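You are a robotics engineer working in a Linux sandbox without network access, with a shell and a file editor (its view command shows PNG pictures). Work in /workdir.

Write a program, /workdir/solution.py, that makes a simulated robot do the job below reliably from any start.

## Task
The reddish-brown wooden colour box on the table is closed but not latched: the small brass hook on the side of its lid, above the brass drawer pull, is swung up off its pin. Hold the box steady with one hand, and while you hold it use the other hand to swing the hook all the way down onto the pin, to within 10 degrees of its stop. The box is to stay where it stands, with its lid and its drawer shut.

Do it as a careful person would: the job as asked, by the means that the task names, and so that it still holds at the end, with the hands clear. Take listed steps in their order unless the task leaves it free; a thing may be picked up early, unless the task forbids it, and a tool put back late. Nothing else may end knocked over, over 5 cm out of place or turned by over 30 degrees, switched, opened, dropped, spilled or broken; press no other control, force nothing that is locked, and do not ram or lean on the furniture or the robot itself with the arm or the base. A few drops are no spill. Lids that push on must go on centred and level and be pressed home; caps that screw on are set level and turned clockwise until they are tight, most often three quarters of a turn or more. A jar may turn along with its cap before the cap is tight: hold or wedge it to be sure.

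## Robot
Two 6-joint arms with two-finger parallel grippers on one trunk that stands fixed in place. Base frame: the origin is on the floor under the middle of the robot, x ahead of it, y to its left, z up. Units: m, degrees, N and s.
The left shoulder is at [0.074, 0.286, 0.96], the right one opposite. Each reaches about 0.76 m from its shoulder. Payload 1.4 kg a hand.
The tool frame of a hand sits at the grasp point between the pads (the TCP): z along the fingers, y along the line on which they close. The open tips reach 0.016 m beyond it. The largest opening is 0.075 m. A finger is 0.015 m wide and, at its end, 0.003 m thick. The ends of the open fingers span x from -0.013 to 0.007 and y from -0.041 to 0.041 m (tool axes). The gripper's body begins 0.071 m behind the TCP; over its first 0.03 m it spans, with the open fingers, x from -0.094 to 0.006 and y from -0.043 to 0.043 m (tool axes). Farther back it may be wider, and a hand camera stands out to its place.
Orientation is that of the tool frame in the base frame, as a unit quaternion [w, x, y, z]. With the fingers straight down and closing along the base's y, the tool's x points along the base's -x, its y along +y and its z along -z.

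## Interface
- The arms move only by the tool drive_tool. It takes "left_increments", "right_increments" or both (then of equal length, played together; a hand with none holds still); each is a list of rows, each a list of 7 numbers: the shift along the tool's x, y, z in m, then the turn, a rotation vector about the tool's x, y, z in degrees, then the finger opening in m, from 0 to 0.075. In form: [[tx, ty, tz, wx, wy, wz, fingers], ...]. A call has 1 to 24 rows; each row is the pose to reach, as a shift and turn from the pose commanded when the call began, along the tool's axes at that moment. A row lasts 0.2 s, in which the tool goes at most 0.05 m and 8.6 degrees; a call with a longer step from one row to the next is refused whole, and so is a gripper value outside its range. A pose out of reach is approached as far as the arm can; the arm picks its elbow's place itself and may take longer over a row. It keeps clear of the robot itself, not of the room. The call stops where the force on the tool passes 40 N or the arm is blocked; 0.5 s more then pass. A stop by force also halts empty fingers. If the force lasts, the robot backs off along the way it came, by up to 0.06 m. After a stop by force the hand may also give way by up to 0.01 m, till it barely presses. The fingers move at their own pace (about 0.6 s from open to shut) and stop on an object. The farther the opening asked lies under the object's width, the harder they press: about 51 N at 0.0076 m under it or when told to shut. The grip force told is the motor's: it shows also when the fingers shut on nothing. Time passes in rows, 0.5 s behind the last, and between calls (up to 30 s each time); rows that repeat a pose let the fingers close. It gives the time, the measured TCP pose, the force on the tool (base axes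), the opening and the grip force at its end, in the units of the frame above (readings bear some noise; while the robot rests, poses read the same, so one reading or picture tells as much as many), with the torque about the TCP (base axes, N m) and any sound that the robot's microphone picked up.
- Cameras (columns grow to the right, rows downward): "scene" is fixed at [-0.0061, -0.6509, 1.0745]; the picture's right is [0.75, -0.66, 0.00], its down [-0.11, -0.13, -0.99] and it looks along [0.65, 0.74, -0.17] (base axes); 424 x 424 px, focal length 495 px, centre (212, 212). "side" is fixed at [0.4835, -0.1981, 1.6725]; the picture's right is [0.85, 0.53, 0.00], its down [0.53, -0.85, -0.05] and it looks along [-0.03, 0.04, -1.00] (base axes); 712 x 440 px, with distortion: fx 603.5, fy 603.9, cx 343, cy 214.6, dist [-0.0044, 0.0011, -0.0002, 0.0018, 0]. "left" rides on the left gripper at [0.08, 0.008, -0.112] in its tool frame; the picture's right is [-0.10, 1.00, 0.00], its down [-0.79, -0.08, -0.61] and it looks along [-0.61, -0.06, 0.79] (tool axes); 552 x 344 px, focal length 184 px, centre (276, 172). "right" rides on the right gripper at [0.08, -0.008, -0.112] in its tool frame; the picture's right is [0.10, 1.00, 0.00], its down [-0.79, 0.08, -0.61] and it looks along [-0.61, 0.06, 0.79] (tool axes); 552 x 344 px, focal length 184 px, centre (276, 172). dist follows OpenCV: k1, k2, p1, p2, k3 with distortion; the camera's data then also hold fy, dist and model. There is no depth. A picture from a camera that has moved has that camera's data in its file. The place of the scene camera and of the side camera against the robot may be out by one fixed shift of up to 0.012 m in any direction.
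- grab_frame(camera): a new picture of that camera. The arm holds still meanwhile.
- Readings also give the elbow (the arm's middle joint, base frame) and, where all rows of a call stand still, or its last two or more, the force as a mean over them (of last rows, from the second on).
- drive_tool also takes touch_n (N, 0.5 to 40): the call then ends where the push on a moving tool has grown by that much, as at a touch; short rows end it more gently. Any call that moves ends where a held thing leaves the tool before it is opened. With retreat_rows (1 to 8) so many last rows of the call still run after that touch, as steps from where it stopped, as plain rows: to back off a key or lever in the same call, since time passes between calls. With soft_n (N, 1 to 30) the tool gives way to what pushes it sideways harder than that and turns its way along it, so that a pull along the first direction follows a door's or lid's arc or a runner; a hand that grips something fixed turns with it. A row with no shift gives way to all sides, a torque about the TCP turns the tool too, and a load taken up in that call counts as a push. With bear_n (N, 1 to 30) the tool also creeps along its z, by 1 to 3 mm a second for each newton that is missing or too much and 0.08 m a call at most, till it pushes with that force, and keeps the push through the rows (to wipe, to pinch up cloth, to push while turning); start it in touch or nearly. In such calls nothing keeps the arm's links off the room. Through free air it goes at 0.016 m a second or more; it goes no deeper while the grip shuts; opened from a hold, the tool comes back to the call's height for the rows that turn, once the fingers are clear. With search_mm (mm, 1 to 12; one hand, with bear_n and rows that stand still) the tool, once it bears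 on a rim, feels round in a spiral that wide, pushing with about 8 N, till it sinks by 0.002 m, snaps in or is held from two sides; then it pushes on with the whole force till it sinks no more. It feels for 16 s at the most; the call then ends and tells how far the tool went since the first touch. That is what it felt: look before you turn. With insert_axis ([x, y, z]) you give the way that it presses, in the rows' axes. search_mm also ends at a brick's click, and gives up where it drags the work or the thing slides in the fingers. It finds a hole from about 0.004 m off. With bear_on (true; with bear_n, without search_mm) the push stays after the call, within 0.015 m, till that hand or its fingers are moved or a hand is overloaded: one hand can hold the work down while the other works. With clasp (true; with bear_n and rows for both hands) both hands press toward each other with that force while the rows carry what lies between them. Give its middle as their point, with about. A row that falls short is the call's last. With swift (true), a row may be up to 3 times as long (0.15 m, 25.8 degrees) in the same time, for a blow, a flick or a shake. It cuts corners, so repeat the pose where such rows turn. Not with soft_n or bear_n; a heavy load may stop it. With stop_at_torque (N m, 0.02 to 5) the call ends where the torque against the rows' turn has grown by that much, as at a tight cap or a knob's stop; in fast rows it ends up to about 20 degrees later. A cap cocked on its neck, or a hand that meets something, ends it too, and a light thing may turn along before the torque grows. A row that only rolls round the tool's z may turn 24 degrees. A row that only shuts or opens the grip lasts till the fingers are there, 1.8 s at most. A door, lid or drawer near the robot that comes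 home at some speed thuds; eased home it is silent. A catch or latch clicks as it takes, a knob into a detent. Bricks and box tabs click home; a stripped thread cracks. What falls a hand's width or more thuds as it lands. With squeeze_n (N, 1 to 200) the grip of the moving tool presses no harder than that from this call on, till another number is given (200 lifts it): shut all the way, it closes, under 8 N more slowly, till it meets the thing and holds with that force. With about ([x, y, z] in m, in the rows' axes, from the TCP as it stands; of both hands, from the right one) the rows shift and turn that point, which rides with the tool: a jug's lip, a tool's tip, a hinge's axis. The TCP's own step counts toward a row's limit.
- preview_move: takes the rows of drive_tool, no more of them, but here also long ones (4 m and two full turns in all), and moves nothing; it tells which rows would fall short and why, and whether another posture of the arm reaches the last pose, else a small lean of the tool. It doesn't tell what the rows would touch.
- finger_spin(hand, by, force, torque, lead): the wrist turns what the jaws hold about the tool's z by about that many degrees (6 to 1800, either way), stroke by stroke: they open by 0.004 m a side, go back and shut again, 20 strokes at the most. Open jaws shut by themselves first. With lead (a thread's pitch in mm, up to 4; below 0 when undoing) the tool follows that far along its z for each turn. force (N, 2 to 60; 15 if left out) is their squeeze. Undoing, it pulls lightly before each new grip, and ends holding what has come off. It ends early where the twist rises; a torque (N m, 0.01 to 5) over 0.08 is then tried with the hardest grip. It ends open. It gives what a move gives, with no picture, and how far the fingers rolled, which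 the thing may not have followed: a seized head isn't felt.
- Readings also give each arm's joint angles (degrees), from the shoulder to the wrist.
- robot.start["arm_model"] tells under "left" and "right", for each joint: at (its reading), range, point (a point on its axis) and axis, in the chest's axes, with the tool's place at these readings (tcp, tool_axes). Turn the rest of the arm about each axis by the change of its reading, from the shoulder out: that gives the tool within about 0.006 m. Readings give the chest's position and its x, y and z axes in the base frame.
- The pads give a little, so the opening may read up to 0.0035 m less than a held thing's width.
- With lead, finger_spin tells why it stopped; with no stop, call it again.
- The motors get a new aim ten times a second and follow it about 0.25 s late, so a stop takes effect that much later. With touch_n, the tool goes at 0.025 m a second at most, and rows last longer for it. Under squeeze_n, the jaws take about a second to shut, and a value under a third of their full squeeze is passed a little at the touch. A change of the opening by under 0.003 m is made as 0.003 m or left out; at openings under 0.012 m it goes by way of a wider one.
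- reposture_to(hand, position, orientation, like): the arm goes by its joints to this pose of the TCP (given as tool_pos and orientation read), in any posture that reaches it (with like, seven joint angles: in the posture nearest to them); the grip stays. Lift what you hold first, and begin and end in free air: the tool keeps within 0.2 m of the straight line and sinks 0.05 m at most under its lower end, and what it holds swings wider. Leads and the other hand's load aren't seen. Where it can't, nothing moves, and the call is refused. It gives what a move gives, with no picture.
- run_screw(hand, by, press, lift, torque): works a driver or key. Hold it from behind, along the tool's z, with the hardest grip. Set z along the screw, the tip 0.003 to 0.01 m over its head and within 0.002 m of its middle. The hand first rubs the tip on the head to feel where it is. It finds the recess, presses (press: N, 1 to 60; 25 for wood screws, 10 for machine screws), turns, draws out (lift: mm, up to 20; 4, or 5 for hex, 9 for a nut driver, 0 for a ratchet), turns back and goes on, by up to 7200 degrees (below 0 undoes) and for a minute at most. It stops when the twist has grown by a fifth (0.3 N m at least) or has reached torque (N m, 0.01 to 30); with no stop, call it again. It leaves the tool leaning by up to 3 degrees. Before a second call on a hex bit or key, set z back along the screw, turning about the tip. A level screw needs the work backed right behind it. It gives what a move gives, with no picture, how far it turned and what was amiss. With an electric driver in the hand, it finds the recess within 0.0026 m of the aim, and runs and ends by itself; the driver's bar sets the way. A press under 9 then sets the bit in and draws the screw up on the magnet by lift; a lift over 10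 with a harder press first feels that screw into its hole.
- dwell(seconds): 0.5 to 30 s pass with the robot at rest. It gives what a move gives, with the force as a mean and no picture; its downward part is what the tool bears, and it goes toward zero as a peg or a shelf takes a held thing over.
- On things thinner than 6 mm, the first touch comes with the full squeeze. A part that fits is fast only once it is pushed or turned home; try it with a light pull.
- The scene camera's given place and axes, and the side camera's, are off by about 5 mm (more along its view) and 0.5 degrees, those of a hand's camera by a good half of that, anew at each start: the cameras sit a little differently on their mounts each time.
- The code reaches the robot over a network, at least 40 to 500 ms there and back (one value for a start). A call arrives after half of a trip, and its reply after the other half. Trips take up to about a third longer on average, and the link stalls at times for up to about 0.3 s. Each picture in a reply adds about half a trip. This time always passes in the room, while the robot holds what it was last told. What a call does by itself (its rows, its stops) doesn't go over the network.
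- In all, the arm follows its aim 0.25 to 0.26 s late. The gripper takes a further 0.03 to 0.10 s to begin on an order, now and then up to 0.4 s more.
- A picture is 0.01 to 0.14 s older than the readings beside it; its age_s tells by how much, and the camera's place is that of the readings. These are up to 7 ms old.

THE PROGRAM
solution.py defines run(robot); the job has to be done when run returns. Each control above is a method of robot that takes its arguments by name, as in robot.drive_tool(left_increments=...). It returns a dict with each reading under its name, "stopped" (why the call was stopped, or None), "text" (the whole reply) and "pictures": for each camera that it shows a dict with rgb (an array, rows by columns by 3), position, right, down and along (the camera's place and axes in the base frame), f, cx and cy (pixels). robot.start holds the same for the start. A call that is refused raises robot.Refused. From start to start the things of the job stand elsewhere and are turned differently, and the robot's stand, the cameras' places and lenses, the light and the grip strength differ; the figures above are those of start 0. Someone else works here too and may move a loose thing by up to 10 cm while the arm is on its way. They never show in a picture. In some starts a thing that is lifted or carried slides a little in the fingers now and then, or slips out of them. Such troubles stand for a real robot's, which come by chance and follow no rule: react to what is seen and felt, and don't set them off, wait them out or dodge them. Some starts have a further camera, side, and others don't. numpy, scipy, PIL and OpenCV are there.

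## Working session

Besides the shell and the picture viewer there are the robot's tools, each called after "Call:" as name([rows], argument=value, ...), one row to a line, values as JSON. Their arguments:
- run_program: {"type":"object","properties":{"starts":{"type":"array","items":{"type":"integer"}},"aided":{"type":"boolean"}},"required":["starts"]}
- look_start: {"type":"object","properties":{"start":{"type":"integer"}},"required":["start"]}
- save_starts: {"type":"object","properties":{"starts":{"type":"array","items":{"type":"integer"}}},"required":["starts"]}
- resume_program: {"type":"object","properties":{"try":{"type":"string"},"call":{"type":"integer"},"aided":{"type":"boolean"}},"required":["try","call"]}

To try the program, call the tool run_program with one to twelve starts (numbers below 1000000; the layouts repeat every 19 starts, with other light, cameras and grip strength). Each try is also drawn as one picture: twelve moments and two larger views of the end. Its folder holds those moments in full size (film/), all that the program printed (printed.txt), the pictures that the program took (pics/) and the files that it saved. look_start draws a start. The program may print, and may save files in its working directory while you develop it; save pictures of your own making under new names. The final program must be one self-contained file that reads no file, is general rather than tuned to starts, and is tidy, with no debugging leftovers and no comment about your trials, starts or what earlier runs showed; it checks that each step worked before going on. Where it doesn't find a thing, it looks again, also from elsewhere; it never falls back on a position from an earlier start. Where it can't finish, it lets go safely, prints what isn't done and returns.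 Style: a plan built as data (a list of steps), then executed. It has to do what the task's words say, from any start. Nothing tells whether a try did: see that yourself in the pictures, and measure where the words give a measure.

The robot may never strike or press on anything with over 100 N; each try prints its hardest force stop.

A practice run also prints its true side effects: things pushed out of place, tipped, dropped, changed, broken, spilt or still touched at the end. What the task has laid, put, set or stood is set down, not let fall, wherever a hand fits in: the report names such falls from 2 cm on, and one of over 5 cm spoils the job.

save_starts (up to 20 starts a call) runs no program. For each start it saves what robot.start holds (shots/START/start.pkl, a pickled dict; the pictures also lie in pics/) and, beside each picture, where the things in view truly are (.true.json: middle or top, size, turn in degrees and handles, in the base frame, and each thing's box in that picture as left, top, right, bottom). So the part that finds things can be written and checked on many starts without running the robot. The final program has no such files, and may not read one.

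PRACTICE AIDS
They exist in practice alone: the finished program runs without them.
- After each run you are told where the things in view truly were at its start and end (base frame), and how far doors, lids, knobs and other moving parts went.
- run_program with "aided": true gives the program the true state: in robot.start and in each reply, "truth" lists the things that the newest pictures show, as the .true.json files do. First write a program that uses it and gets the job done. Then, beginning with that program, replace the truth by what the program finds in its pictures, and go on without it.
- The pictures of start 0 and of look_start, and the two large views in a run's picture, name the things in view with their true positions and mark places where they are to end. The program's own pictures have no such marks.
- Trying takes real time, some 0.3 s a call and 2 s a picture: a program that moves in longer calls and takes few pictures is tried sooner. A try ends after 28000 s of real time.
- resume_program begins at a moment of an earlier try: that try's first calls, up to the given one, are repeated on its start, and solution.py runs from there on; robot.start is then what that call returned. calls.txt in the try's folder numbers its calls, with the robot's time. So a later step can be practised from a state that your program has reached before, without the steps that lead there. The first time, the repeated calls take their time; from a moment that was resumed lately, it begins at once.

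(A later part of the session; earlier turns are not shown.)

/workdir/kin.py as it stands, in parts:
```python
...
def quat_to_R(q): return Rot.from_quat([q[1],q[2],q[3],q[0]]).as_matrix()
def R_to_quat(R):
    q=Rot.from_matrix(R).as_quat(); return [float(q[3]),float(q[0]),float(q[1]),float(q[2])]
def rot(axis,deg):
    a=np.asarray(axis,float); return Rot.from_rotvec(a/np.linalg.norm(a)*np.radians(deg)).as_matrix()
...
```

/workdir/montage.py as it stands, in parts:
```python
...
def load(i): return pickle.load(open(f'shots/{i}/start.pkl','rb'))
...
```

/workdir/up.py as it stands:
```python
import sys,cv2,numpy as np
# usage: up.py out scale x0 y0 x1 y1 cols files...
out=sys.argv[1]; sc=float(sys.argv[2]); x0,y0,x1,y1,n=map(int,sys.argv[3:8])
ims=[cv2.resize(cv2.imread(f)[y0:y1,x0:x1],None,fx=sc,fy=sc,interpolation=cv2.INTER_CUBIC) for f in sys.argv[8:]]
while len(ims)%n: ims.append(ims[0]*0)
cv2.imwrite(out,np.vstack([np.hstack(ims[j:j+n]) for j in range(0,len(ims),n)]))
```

Call:
run_program(starts=[16], aided=true)

```text
start 16: the program crashed; ended at 15 s after 16 calls; force stops 0; side effects: none; picture: runs/003_start16/film.png
truly, at the start (base frame, m): mahogany colour box middle [0.635, 0.079, 0.789], turned -112.0 degrees; brass hook middle [0.567, 0.112, 0.825], turned to 80.0 degrees (shut 0.0, open 80.0); brass drawer pull middle [0.562, 0.109, 0.779], turned to 0.1 degrees (shut 0.0, open 85.0); colour box lid middle [0.637, 0.078, 0.832], turned to -0.0 degrees (shut 0.0, open 100.0); colour box drawer middle [0.62, 0.085, 0.771], slid to 0.0 (shut 0.0, open 0.11)
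truly, at the end (base frame, m): mahogany colour box middle [0.635, 0.079, 0.789], turned -112.0 degrees; brass hook middle [0.567, 0.112, 0.825], turned to 80.0 degrees (shut 0.0, open 80.0); brass drawer pull middle [0.562, 0.109, 0.779], turned to 0.1 degrees (shut 0.0, open 85.0); mop brush middle [0.835, 0.57, 0.765], turned 88.0 degrees; colour box lid middle [0.637, 0.078, 0.832], turned to -0.0 degrees (shut 0.0, open 100.0); green round brush middle [0.867, 0.564, 0.764], turned 90.0 degrees; colour box drawer middle [0.62, 0.085, 0.771], slid to 0.0 (shut 0.0, open 0.11); blue hog brush middle [0.899, 0.558, 0.765], turned 92.0 degrees; pen drawer middle [0.782, 0.4, 0.665], slid to 0.0 (shut 0.0, open 0.32)
truly, parts that move: brass hook turns from 0 (shut) to 80 (open) degrees: 80 at the start, 80 to 80 on the way, 80 at the end; brass drawer pull turns from 0 (shut) to 85 (open) degrees: 0.1 at the start, 0.1 to 0.1 on the way, 0.1 at the end; colour box lid turns from 0 (shut) to 100 (open) degrees: -0 at the start, -0 to -0 on the way, -0 at the end; colour box drawer slides from 0 (shut) to 110 (open) mm: 0 at the start, 0 to 0 on the way, 0 at the end; pen drawer slides from 0 (shut) to 320 (open) mm: 0 at the start, 0 to 0 on the way, 0 at the end
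left [0.55  0.52  1.035] [0.5504, 0.5202, 1.0424] [0.71, -0.002, 0.704, 0.003] [-34.1, 17.5, 0.0, 116.6, -44.7, 56.3, 0.2]
left [0.55  0.52  1.035] [0.5498, 0.5211, 1.0412] [0.503, 0.498, 0.498, 0.501] [-28.8, 19.5, 0.0, 126.5, -56.5, 61.2, -89.6]
left [0.55  0.52  1.035] [0.5496, 0.5172, 1.0379] [0.504, -0.499, 0.498, -0.498] [-38.9, 27.8, 0.0, 114.4, -52.6, 51.5, 89.9]
left [0.55  0.52  1.035] [0.5514, 0.5223, 1.0318] [0.682, 0.185, 0.684, 0.181] [-31.7, 17.4, 0.0, 120.4, -47.5, 58.0, -30.1]
Traceback (most recent call last):
  File "solution.py", line 19, in run
    go('left',[0.35,0.3,1.035],D)
    ~~^^^^^^^^^^^^^^^^^^^^^^^^^^^
  File "solution.py", line 9, in go
    r=robot.reposture_to(hand=hand,position=[float(x) for x in p],orientation=R_to_quat(R)); log.append(r)
Refused: it found no way there; nothing moved
```

```bash
cd /workdir; P=runs/003_start16/pics; ls $P | grep scene.png; python3 up.py dbg/a.png 1.3 0 0 424 424 3 $(ls $P/*scene.png | tail -5)
```

```text
000_scene.png
004_scene.png
007_scene.png
010_scene.png
012_scene.png
015_scene.png
```

View /workdir/dbg/a.png

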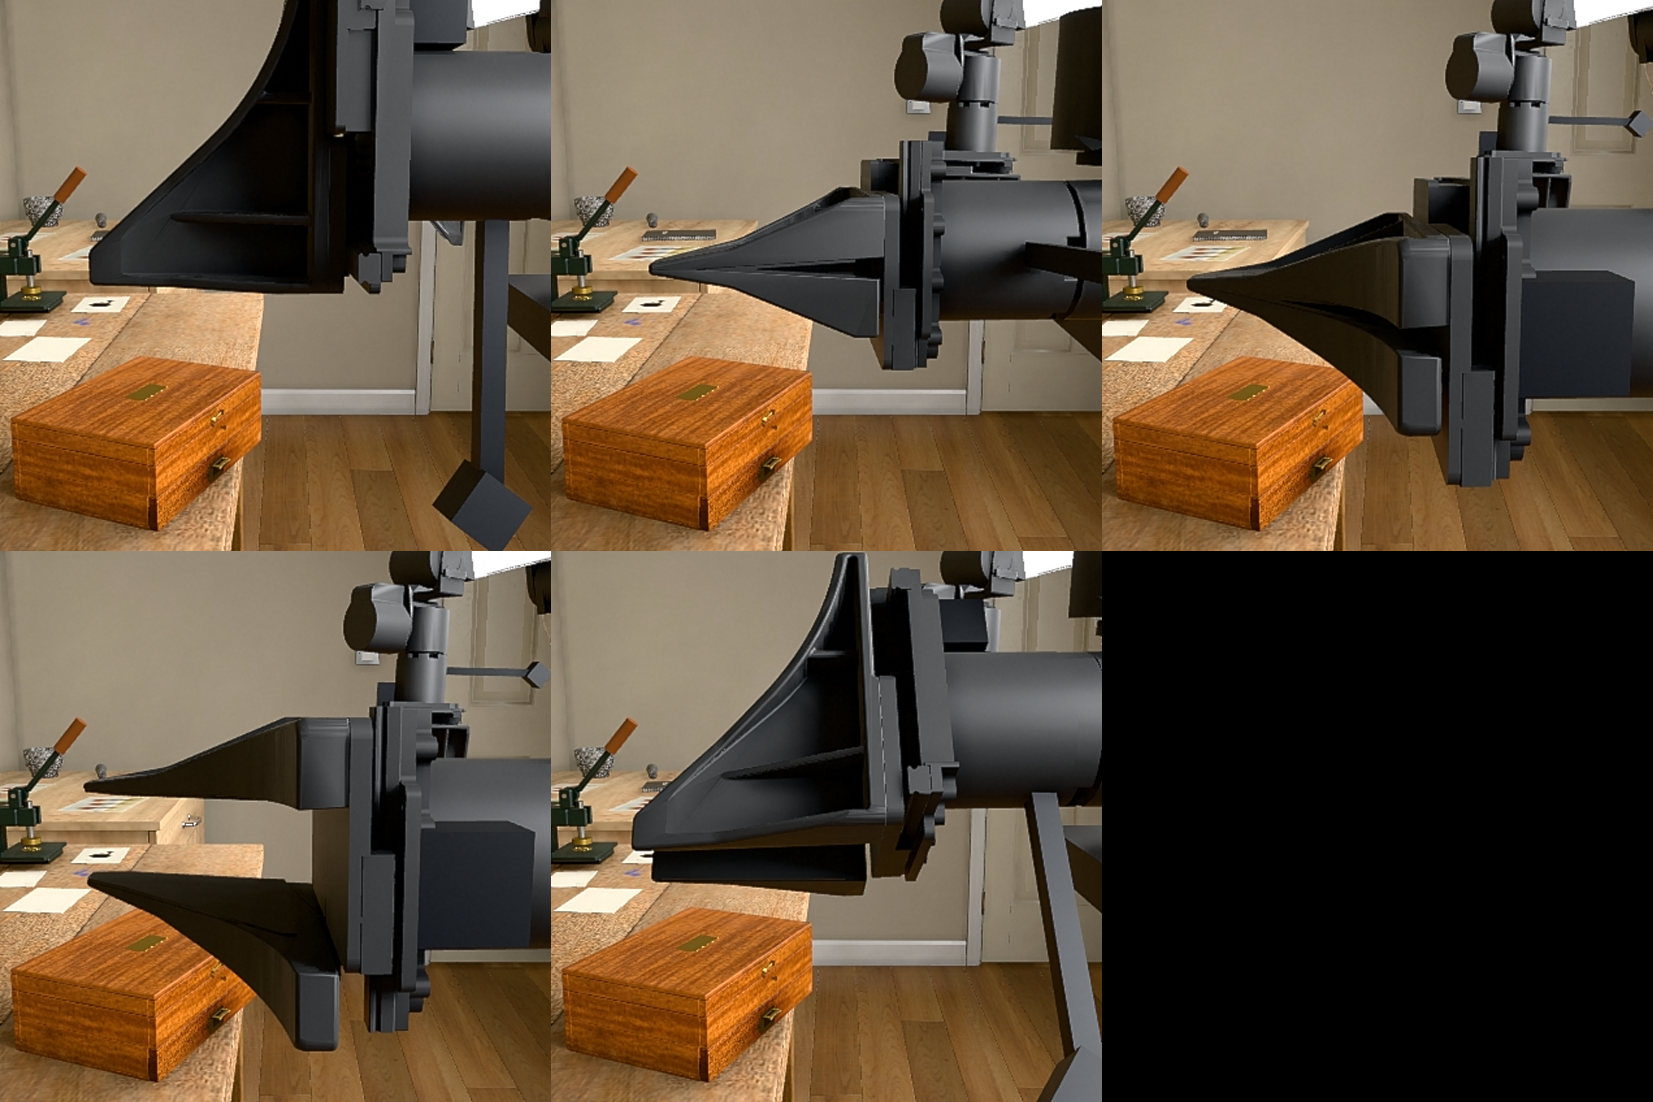

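```bash
cd /workdir; cat > ex.py <<'E'
import sys,os,pickle
import numpy as np
from kin import *
D=np.diag([-1.,1,-1])
class X:
    def __init__(s,robot):
        s.r=robot; s.last=robot.start; s.log=[]; s.w={'left':0.075,'right':0.075}
        s.truth={t['name']:t for t in robot.start.get('truth',[])}
    def pose(s,h): return np.array(s.last[h+'_tool_pos']),quat_to_R(s.last[h+'_orientation'])
    def note(s,r):
        s.log.append(r)
        if 'left_tool_pos' in r: s.last=r
        for t in r.get('truth',[]) or []: s.truth[t['name']]=t
        return r
    def go(s,h,p,R,like=None):
        kw={} if like is None else {'like':like}
        r=s.note(s.r.reposture_to(hand=h,position=[float(x) for x in p],orientation=R_to_quat(R),**kw))
        print('go',h,np.round(p,4),r[h+'_tool_pos'],r[h+'_joint angles'],r['stopped']); return r
    def line(s,h,p,R=None,step=0.03,hold=0,**kw):
        p0,R0=s.pose(h); R=R0 if R is None else R
        d=R0.T@(np.array(p)-p0); w=np.degrees(Rot.from_matrix(R0.T@R).as_rotvec())
        n=int(min(24-hold,max(1,np.ceil(np.linalg.norm(d)/step),np.ceil(np.linalg.norm(w)/7))))
        rows=[[float(v) for v in np.r_[d*min(k,n)/n,w*min(k,n)/n,s.w[h]]] for k in range(1,n+1+hold)]
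        r=s.note(s.r.drive_tool(**{h+'_increments':rows},**kw))
        print('line',h,np.round(p,4),'err',np.round(1e3*(r[h+'_tool_pos']-np.array(p)),1),'F',r[h+'_force'],r['stopped']); return r
    def rel(s,h,pts,**kw):
        p0,R0=s.pose(h)
        rows=[[float(v) for v in np.r_[R0.T@np.array(d),0,0,0,s.w[h]]] for d in pts]
        r=s.note(s.r.drive_tool(**{h+'_increments':rows},**kw))
        print('rel',h,np.round(1e3*np.array(pts[-1]),1),'went',np.round(1e3*(r[h+'_tool_pos']-p0),1),'F',r[h+'_force'],r.get(h+'_mean force'),r['stopped']); return r
    def grip(s,h,w):
        s.w[h]=w; return s.note(s.r.drive_tool(**{h+'_increments':[[0,0,0,0,0,0,w]]}))
    def shot(s,c):
        r=s.r.grab_frame(camera=c); r['state']=s.last; return s.note(r)
    def save(s): pickle.dump(s.log,open('log.pkl','wb'))
E
cat > solution.py <<'E'
import sys
sys.path.insert(0,'/workdir')
from ex import *
def run(robot):
    x=X(robot); hk=x.truth['brass hook']
    n=-np.array(hk['axis']); n/=np.linalg.norm(n); hook=np.array(hk['centre'])
    yaw=np.degrees(np.arctan2(-n[1],-n[0]))
    R=rot([0,0,1],yaw)@rot([0,1,0],-75)@D
    x.line('left',hook+n*0.08+[0,0,0.1],R)
    for d,h in ((0.0,0.06),(-0.04,0.06),(-0.07,0.055),(-0.085,0.055)):
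        x.line('left',hook+n*d+[0,0,h],R,hold=1);x.line('left',hook+n*d+[0,0,h],R,hold=1); x.shot('left')
    x.save()
E
```

```text
(no output)
```

Call:
run_program(starts=[16], aided=true)

```text
start 16: the program ran to its end; ended at 13 s after 13 calls; force stops 0; side effects: none; picture: runs/004_start16/film.png
truly, at the start (base frame, m): mahogany colour box middle [0.635, 0.079, 0.789], turned -112.0 degrees; brass hook middle [0.567, 0.112, 0.825], turned to 80.0 degrees (shut 0.0, open 80.0); brass drawer pull middle [0.562, 0.109, 0.779], turned to 0.1 degrees (shut 0.0, open 85.0); colour box lid middle [0.637, 0.078, 0.832], turned to -0.0 degrees (shut 0.0, open 100.0); colour box drawer middle [0.62, 0.085, 0.771], slid to 0.0 (shut 0.0, open 0.11)
truly, at the end (base frame, m): mahogany colour box middle [0.635, 0.079, 0.789], turned -112.0 degrees; brass hook middle [0.567, 0.112, 0.825], turned to 80.0 degrees (shut 0.0, open 80.0); colour box lid middle [0.637, 0.078, 0.832], turned to -0.0 degrees (shut 0.0, open 100.0); colour box drawer middle [0.62, 0.085, 0.771], slid to 0.0 (shut 0.0, open 0.11); brass drawer pull middle [0.562, 0.109, 0.779], turned to 0.1 degrees (shut 0.0, open 85.0); quill pen middle [0.884, 0.039, 0.763], turned -91.0 degrees; brown pencil stub middle [0.896, 0.033, 0.762], turned -92.0 degrees; fine red brush middle [0.909, 0.039, 0.761], turned -91.0 degrees; dip pen middle [0.925, 0.028, 0.764], turned -90.0 degrees; natural sponge middle [0.975, 0.125, 0.779]; slant palette middle [0.976, 0.033, 0.772], turned -90.0 degrees; cut glass dish middle [0.975, 0.128, 0.774], turned -90.0 degrees; wooden cover middle [0.975, 0.031, 0.763], turned -90.0 degrees; left ribbon tab middle [0.981, 0.095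, 0.765], turned to -0.0 degrees (shut 0.0, open 50.0); gamboge lump middle [0.986, 0.02, 0.776], turned -90.0 degrees; watercolour block middle [0.882, 0.335, 0.765], turned -87.0 degrees
truly, parts that move: brass hook turns from 0 (shut) to 80 (open) degrees: 80 at the start, 80 to 80 on the way, 80 at the end; brass drawer pull turns from 0 (shut) to 85 (open) degrees: 0.1 at the start, 0.1 to 0.1 on the way, 0.1 at the end; colour box lid turns from 0 (shut) to 100 (open) degrees: -0 at the start, -0 to -0 on the way, -0 at the end; colour box drawer slides from 0 (shut) to 110 (open) mm: 0 at the start, 0 to 0 on the way, 0 at the end; pen drawer slides from 0 (shut) to 320 (open) mm: 0 at the start, 0 to 0 on the way, 0 at the end; left ribbon tab turns from 0 (shut) to 50 (open) degrees: -0 at the start, -0 to -0 on the way, -0 at the end
line left [0.4931 0.1425 0.925 ] err [1.8 0.8 6.2] F [-1.2, 1.3, 2.6] None
line left [0.567 0.112 0.885] err [-4.2  0.9 -6. ] F [-3.3, 1.9, 1.6] None
line left [0.567 0.112 0.885] err [ 0.8 -0.2 -0.9] F [-2.5, 1.2, 0.1] None
line left [0.604  0.0967 0.885 ] err [0.1 1.3 4.1] F [-4.3, 1.9, 1.5] None
line left [0.604  0.0967 0.885 ] err [ 0.4 -0.7 -1.3] F [-3.5, 1.4, 0.8] None
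line left [0.6317 0.0853 0.88  ] err [-0.4  0.1  1.5] F [-3.7, 1.3, 2.1] None
line left [0.6317 0.0853 0.88  ] err [ 0.2 -0.8 -0.5] F [-3.2, 2.1, 1.0] None
line left [0.6456 0.0796 0.88  ] err [-0.3  0.9  0.8] F [-4.8, 0.8, 1.2] None
line left [0.6456 0.0796 0.88  ] err [ 0.9 -0.2  1.1] F [-5.1, 2.3, 2.0] None
```

```bash
cd /workdir; P=runs/004_start16/pics; python3 up.py dbg/a.png 1.5 0 0 552 344 2 $(ls $P/*left.png | tail -4)
```

```text
(no output)
```

View /workdir/dbg/a.png

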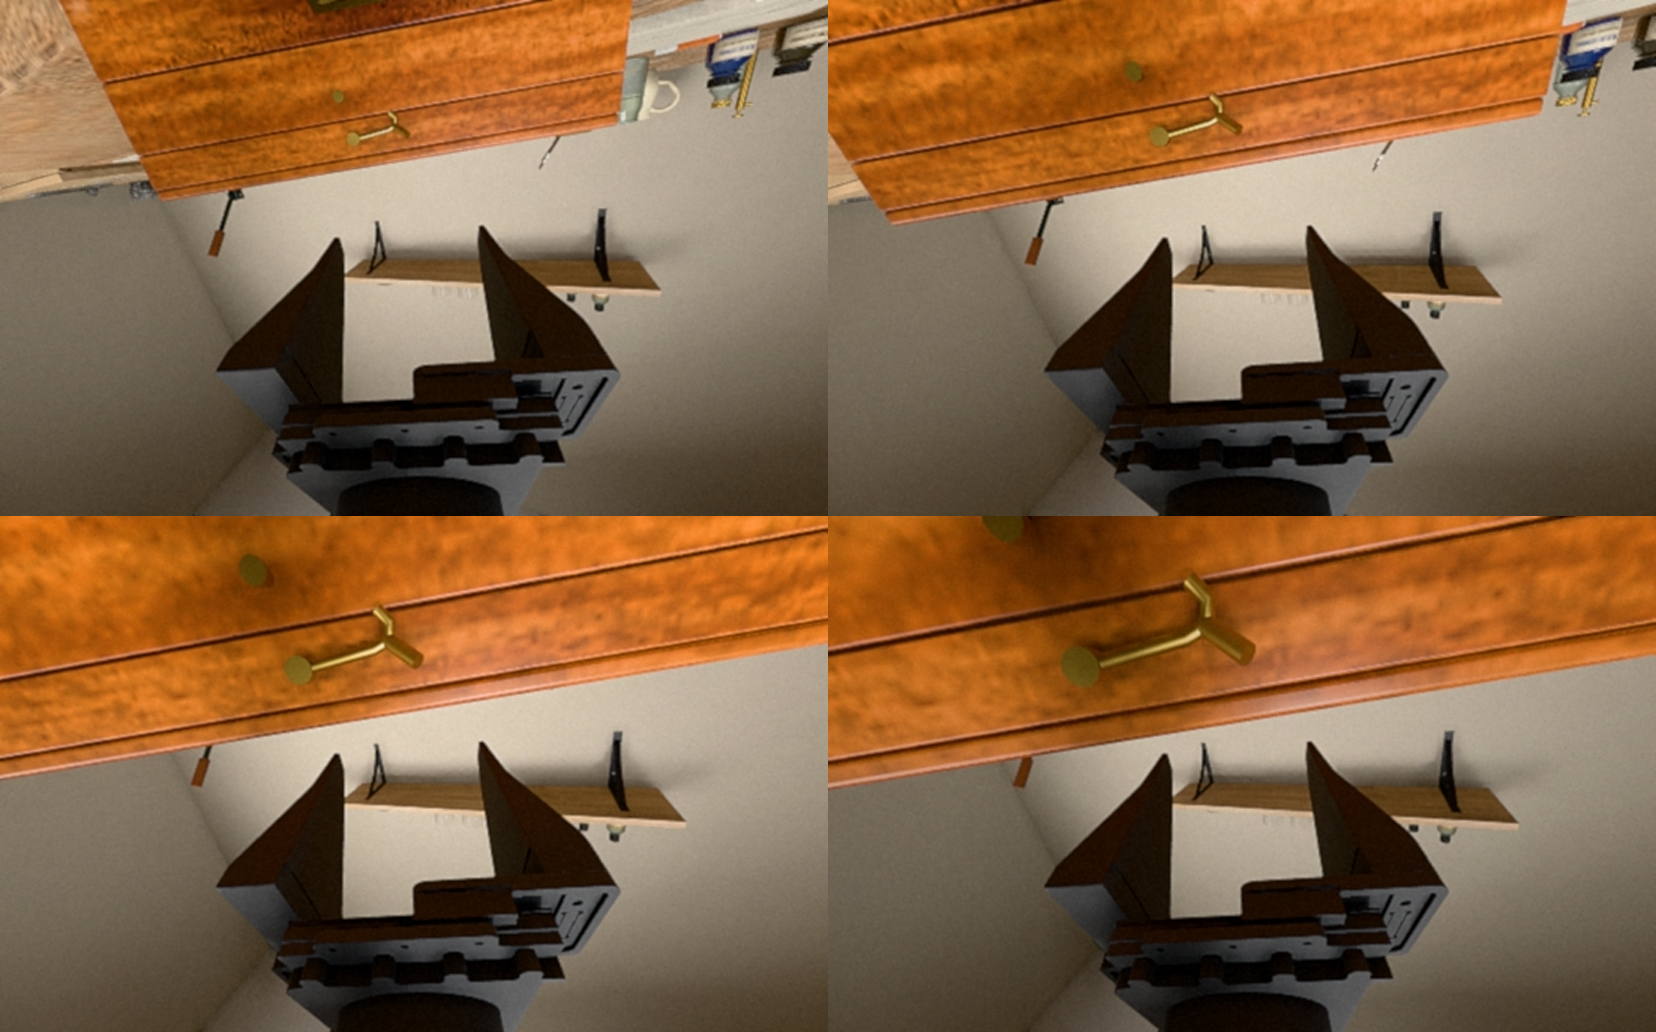

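```bash
cd /workdir; cat > grid.py <<'E'
import sys,cv2,numpy as np
def crop(f,x0,y0,x1,y1,sc,step=10):
    im=cv2.imread(f) if isinstance(f,str) else f
    c=cv2.resize(im[y0:y1,x0:x1],None,fx=sc,fy=sc,interpolation=cv2.INTER_CUBIC)
    for x in range(-(-x0//step)*step,x1,step):
        X=int((x-x0+.5)*sc); cv2.line(c,(X,0),(X,6),(255,255,255),1); cv2.putText(c,str(x),(X-12,18),0,0.38,(255,255,255),1)
        for y in range(-(-y0//step)*step,y1,step): cv2.circle(c,(X,int((y-y0+.5)*sc)),1,(255,255,0),-1)
    for y in range(-(-y0//step)*step,y1,step):
        Y=int((y-y0+.5)*sc); cv2.putText(c,str(y),(0,Y+4),0,0.38,(255,255,255),1)
    return c
E
python3 - <<'E'
from grid import *
import glob
F=sorted(glob.glob('runs/004_start16/pics/*left.png'))[-4:]
a=[crop(F[0],190,50,290,120,8),crop(F[1],190,35,290,105,8)]
b=[crop(F[2],150,15,300,120,5.3333),crop(F[3],95,0,295,140,4)]
cv2.imwrite('dbg/a.png',np.vstack([np.hstack(a),np.hstack(b)]))
a=[crop(F[0],55,40,125,140,5),crop(F[0],380,0,450,100,5),crop(F[1],0,90,70,190,5),crop(F[1],450,0,520,100,5)]
cv2.imwrite('dbg/b.png',np.hstack(a))
E
```

```text
(no output)
```

View /workdir/dbg/a.png

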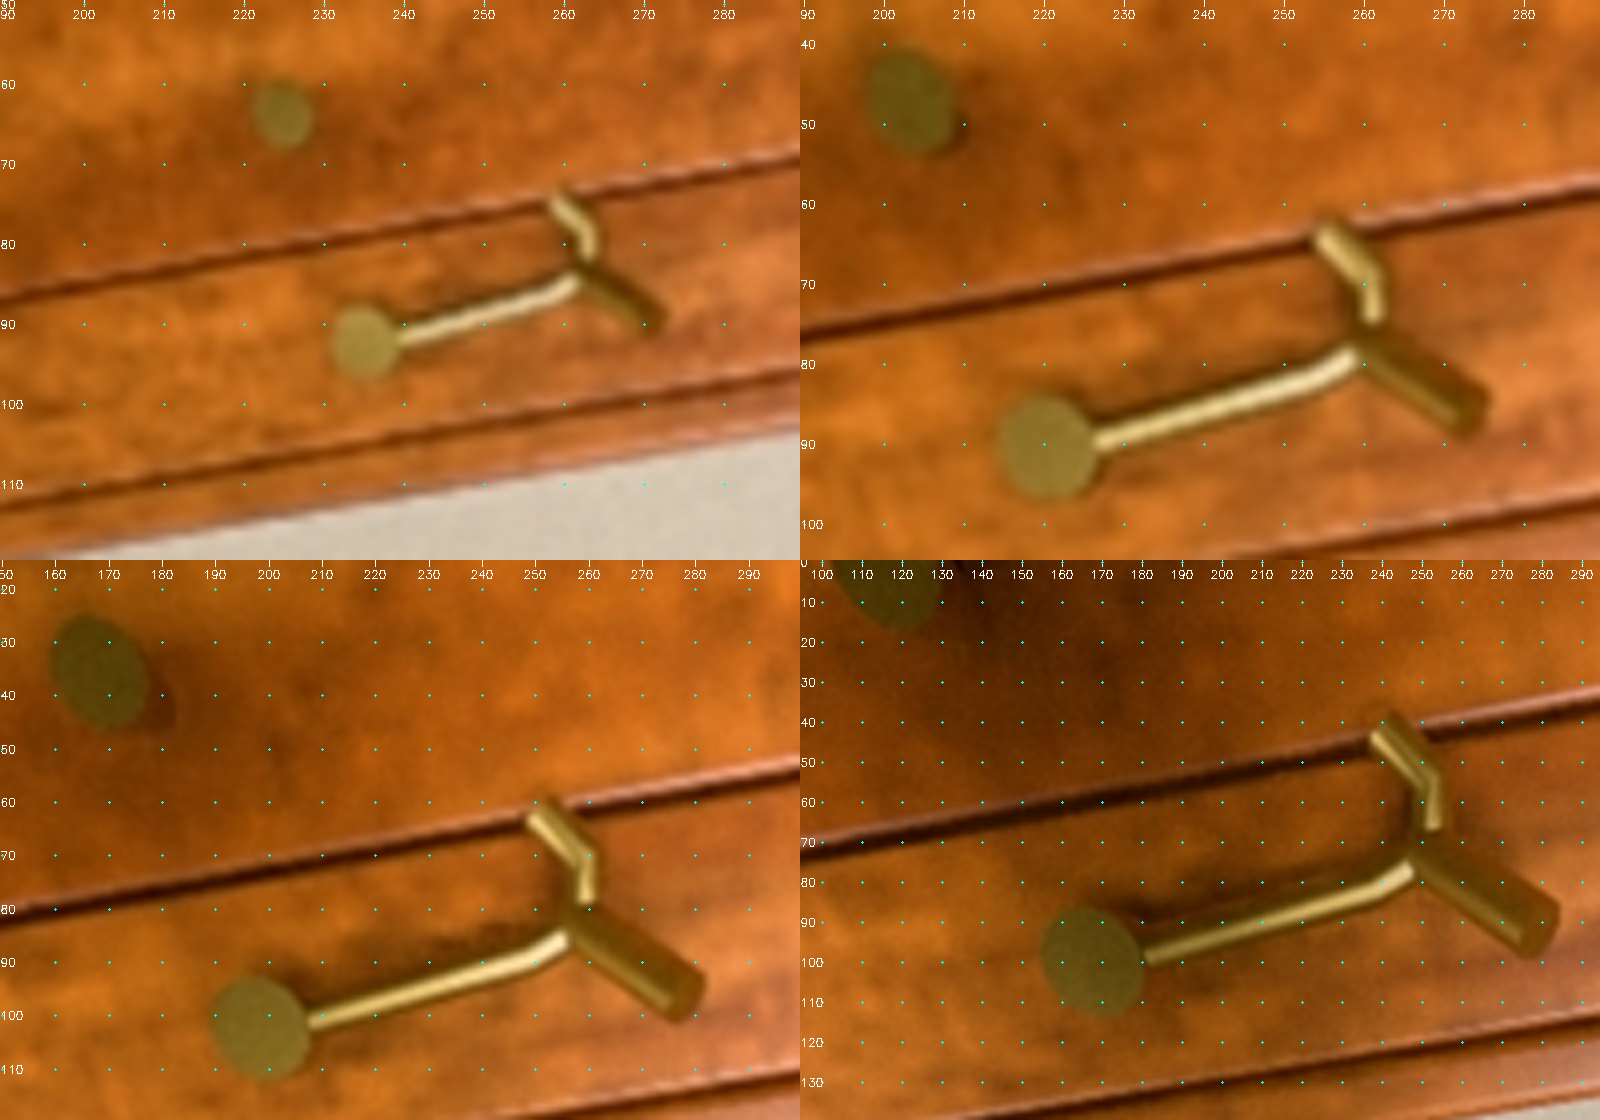

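View /workdir/dbg/b.png

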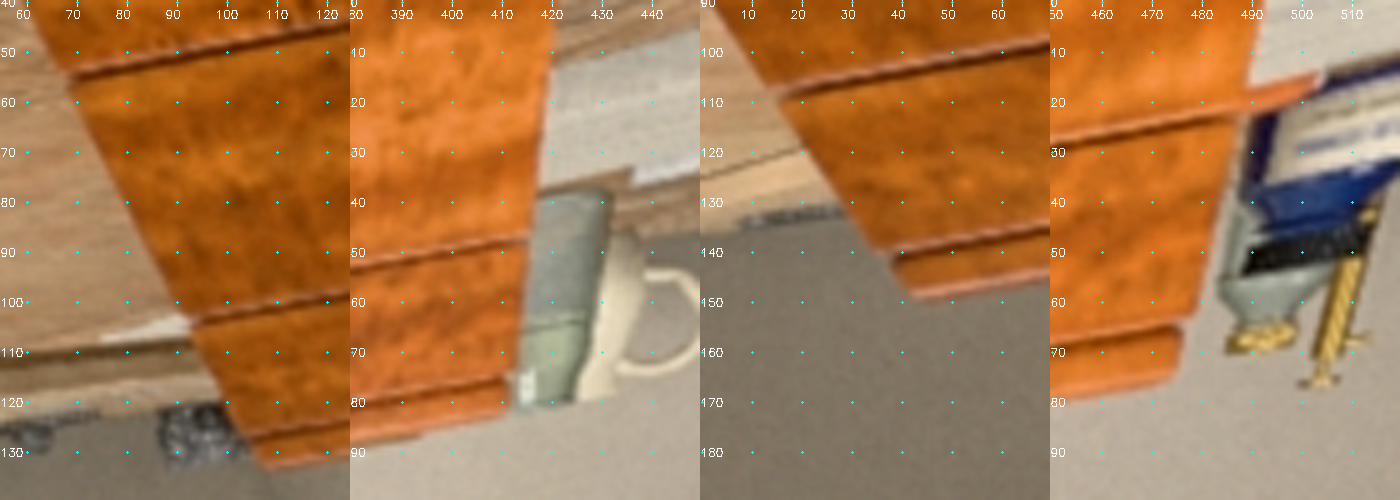

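```bash
cd /workdir; cat > ba0.py <<'E'
import pickle,numpy as np
from scipy.optimize import least_squares
from kin import *
L=[r for r in pickle.load(open('runs/004_start16/log.pkl','rb')) if r['pictures']]
C=[r['pictures']['left'] for r in L]
obs=[dict(pin=(225,63.8),boss=(235.2,92.3),tab=(271.3,89.5),jun=(262,84),barb=(258.8,74.5),sR=(93,104.3),sL=(415,47.3),tR=(104.5,127.7),tL=(412.5,75),dR=(68,55.5),cR=(107.5,133.5),cL=(411,82.7)),
dict(pin=(203.2,47.2),boss=(220.6,90.4),tab=(273.5,86),jun=(260,77.3),barb=(255.2,63),sR=(15,109),sL=(488,21.7),tR=(37,141.3),tL=(478,63.7),cR=(42.5,149.5),cL=(475,75.5)),
dict(pin=(168.3,35.6),boss=(198.5,102.3),tab=(278.3,96),jun=(258,83.3),barb=(250.8,61)),
dict(boss=(167.5,99.8),tab=(280,92.3),jun=(249.5,74.3),barb=(239.8,41.3))]
Rb=rot([0,0,1],-112.2); tb=np.array([0.637,0.078,0.76])
free=['pin','boss','tab','jun','barb']
def un(x):
    P={n:x[3*i:3*i+3] for i,n in enumerate(free)}
    zt,zd,zc,hw=x[15:19]
    P.update(sR=[.1035,-.075,.058],sL=[-.1035,-.075,.058],tR=[.1035,-.075,zt],tL=[-.1035,-.075,zt],dR=[.1035,-.075,zd],cR=[hw,-.075,zc],cL=[-hw,-.075,zc])
    return P
def res(x):
    P=un(x); r=[]
    for k,c in enumerate(C):
        d=x[25+6*k:31+6*k]; g=x[19:25]
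        Rc=np.array([c['right'],c['down'],c['along']]).T
        Rc=Rb.T@Rot.from_rotvec(g[3:]+d[3:]).as_matrix()@Rc; pc=Rb.T@(c['position']+g[:3]+d[:3]-tb)
        for n,uv in obs[k].items():
            q=Rc.T@(np.array(P[n])-pc); r+=list((q[:2]/q[2]*c['f']+[c['cx']-.5,c['cy']-.5]-uv)/0.4)
        r+=list(d[:3]/0.0005)+list(d[3:]/0.004)
    r+=list(x[19:22]/0.01)+list(x[22:25]/0.08)
    return np.array(r)
x0=np.r_[[.01,-.079,.052,.01,-.078,.066,-.012,-.08,.068,-.006,-.077,.064,-.006,-.077,.058],.072,.03,.076,.103,np.zeros(30)]
s=least_squares(res,x0,x_scale=1e-3); print(s.cost)
cov=np.sqrt(np.diag(np.linalg.inv(s.jac.T@s.jac)))
for n,p in un(s.x).items(): print(n,np.round(np.array(p)*1e3,1))
print(np.round(cov[:19]*1e3,2)); print(np.round(s.x[19:22]*1e3,1),np.degrees(s.x[22:25]))
print(np.round(s.x[25:].reshape(4,6)*[1e3,1e3,1e3,57,57,57],2))
E
python3 ba0.py
```

```text
10.879819021067474
pin [ 11.2 -80.4  49.8]
boss [  8.9 -79.6  65.7]
tab [-13.5 -81.6  67.7]
jun [ -8.5 -81.9  63.9]
barb [ -7.6 -79.5  58.1]
sR [103.5 -75.   58. ]
sL [-103.5  -75.    58. ]
tR [103.5 -75.   73.1]
tL [-103.5  -75.    73.1]
dR [103.5 -75.   30.2]
cR [103.3 -75.   77.5]
cL [-103.3  -75.    77.5]
[0.58 1.25 0.34 0.56 1.17 0.15 0.49 3.78 0.16 0.5  2.62 0.26 0.48 1.63
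 0.3  0.13 0.29 0.14 0.16]
[-0.1 -1.1 -4.3] [ 3.46075591 -1.16575303  2.65498419]
[[ 0.05  0.62 -0.06  0.09  0.08  0.06]
 [ 0.09 -0.05 -0.2   0.06 -0.09  0.04]
 [-0.11 -0.39 -0.04  0.06 -0.01 -0.06]
 [-0.04 -0.17  0.28 -0.2   0.01 -0.03]]
```

```bash
cd /workdir
cat > kin.py <<'E'
import numpy as np
from scipy.spatial.transform import Rotation as Rot
def quat_to_R(q): return Rot.from_quat([q[1],q[2],q[3],q[0]]).as_matrix()
def R_to_quat(R):
    q=Rot.from_matrix(R).as_quat(); return [float(q[3]),float(q[0]),float(q[1]),float(q[2])]
def unit(v):
    v=np.asarray(v,float); return v/np.linalg.norm(v,axis=-1,keepdims=True)
def rot(axis,deg):
    return Rot.from_rotvec(np.multiply.outer(np.radians(deg),unit(axis))).as_matrix()
def apply(R,v): return np.einsum('...ij,...j->...i',R,v)
def angle_about(axis,a,b):
    a=a-np.multiply.outer(a@axis,axis); b=b-np.multiply.outer(b@axis,axis)
    return np.degrees(np.arctan2(np.cross(a,b)@axis,np.sum(a*b,-1)))
class Arm:
    def __init__(s,start,hand):
        m=start['arm_model'][hand]; k=[0,1,3,4,5,6]
        c=np.array(start['chest position']); A=np.array(start['chest axes']).T
        s.at=np.array(m['at'])[k]; s.rng=np.array(m['range'])[k]
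        s.pt=np.array(m['point'])[k]@A.T+c; s.ax=unit(np.array(m['axis'])[k]@A.T)
        s.p0=A@np.array(m['tcp'])+c; s.R0=Rot.from_matrix(A@np.array(m['tool_axes']).T).as_matrix()
        s.wrist=s.pt[5]+s.ax[5]*((s.pt[4]-s.pt[5])@s.ax[5])
    def fk(s,q):
        q=np.asarray(q,float); R=np.broadcast_to(np.eye(3),q.shape[:-1]+(3,3)); t=np.zeros(q.shape[:-1]+(3,)); pts=[]
        for i in range(6):
            pts.append(R@s.pt[i]+t)
            Q=rot(s.ax[i],q[...,i]-s.at[i]); t=t+apply(R,s.pt[i]-Q@s.pt[i]); R=R@Q
        return R@s.p0+t,R@s.R0,np.stack(pts,-2)
    def ik(s,p,R):
        pt,ax,n=s.pt,s.ax,s.ax[1]
        G=R@s.R0.T; W=p+G@(s.wrist-s.p0)
        t1=angle_about(ax[0],s.wrist-pt[0],W-pt[0]); B=rot(ax[0],-t1)
        G=B@G; W=pt[0]+apply(B,W-pt[0])
        pitch=angle_about(n,ax[5],G@ax[5]); P=rot(n,pitch)
        v=W-P@(s.wrist-pt[3])-pt[1]; a,b=pt[2]-pt[1],pt[3]-pt[2]
        la,lb=np.linalg.norm(a),np.linalg.norm(b)
        c=(np.sum(v*v,-1)-la*la-lb*lb)/(2*la*lb)
        t3=np.degrees(np.arccos(np.clip(c,-1,1)))-angle_about(n,a,b)
        t2=angle_about(n,a+rot(n,t3)@b,v)
        G=np.swapaxes(P,-1,-2)@G
        t5=angle_about(ax[4],ax[5],G@ax[5])
        t6=angle_about(ax[5],ax[4],rot(ax[4],-t5)@G@ax[4])
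        q=s.at+np.stack([t1,t2,t3,pitch-t2-t3,t5,t6],-1)
        mid=s.rng.mean(1); q=(q-mid+180)%360-180+mid
        spare=np.minimum(q-s.rng[:,0],s.rng[:,1]-q).min(-1)
        return q,np.where(np.abs(c)<1,spare,-90.),la+lb-np.linalg.norm(v,axis=-1)
E
cat > t1.py <<'E'
import pickle,json,glob
from kin import *
s=pickle.load(open('shots/0/start.pkl','rb'))
for h in ('left','right'):
    A=Arm(s,h)
    q=np.random.uniform([-60,-20,10,-80,20,-110],[60,80,150,80,160,110],(1000,6))
    p,R,_=A.fk(q); q2,sp,_=A.ik(p,R); e=np.abs(q2-q).max(1); print(np.percentile(e,[50,90,95]))
    print(A.R0.T@(A.wrist-A.p0))
for r in pickle.load(open('runs/004_start16/log.pkl','rb')):
    if 'left_tool_pos' in r:
        A=Arm(pickle.load(open('shots/16/start.pkl','rb')),'left')
        print(np.round(A.ik(np.array(r['left_tool_pos']),quat_to_R(r['left_orientation']))[0],1),r['left_joint angles'],r['left_elbow'])
        break
def truth(i):
    seen={}
    for f in glob.glob(f'shots/{i}/pics/*.true.json'):
        for t in json.load(open(f))['things']: seen[t['name']]=t
    return seen
TR={}
for i in range(19):
    T=truth(i); b=T['mahogany colour box']; yaw=b['yaw']
    l=T['colour box lid']; a=l['axis']; y2=np.degrees(np.arctan2(-a[1],-a[0])); yaw=yaw+0.5*((y2-yaw+180)%360-180)
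    c=(np.array(b['centre'])+rot([0,0,1],yaw)@[0,0.002,0]+l['centre'])/2
    TR[i]=(round(c[0],4),round(c[1],4),0.76,round(yaw,1))
pickle.dump(TR,open('truth.pkl','wb')); print({k:tuple(map(float,v)) for k,v in TR.items()})
E
python3 t1.py
```

```text
[0.00234076 0.01610514 0.23680163]
[-4.40370777e-02  2.22109286e-05 -1.66232759e-01]
[0.00160441 0.01098478 0.15706189]
[-4.40053759e-02 -2.10555184e-05 -1.66315189e-01]
[ 18.6  10.7 140.  -46.   86.3  -0.9] [18.6, 10.8, 0.0, 140.0, -46.1, 86.3, -0.9] [0.1258, 0.2781, 1.2191]Traceback (most recent call last):
  File "/workdir/t1.py", line 22, in <module>
    l=T['colour box lid']; a=l['axis']; y2=np.degrees(np.arctan2(-a[1],-a[0])); yaw=yaw+0.5*((y2-yaw+180)%360-180)
      ~^^^^^^^^^^^^^^^^^^
KeyError: 'colour box lid'
```

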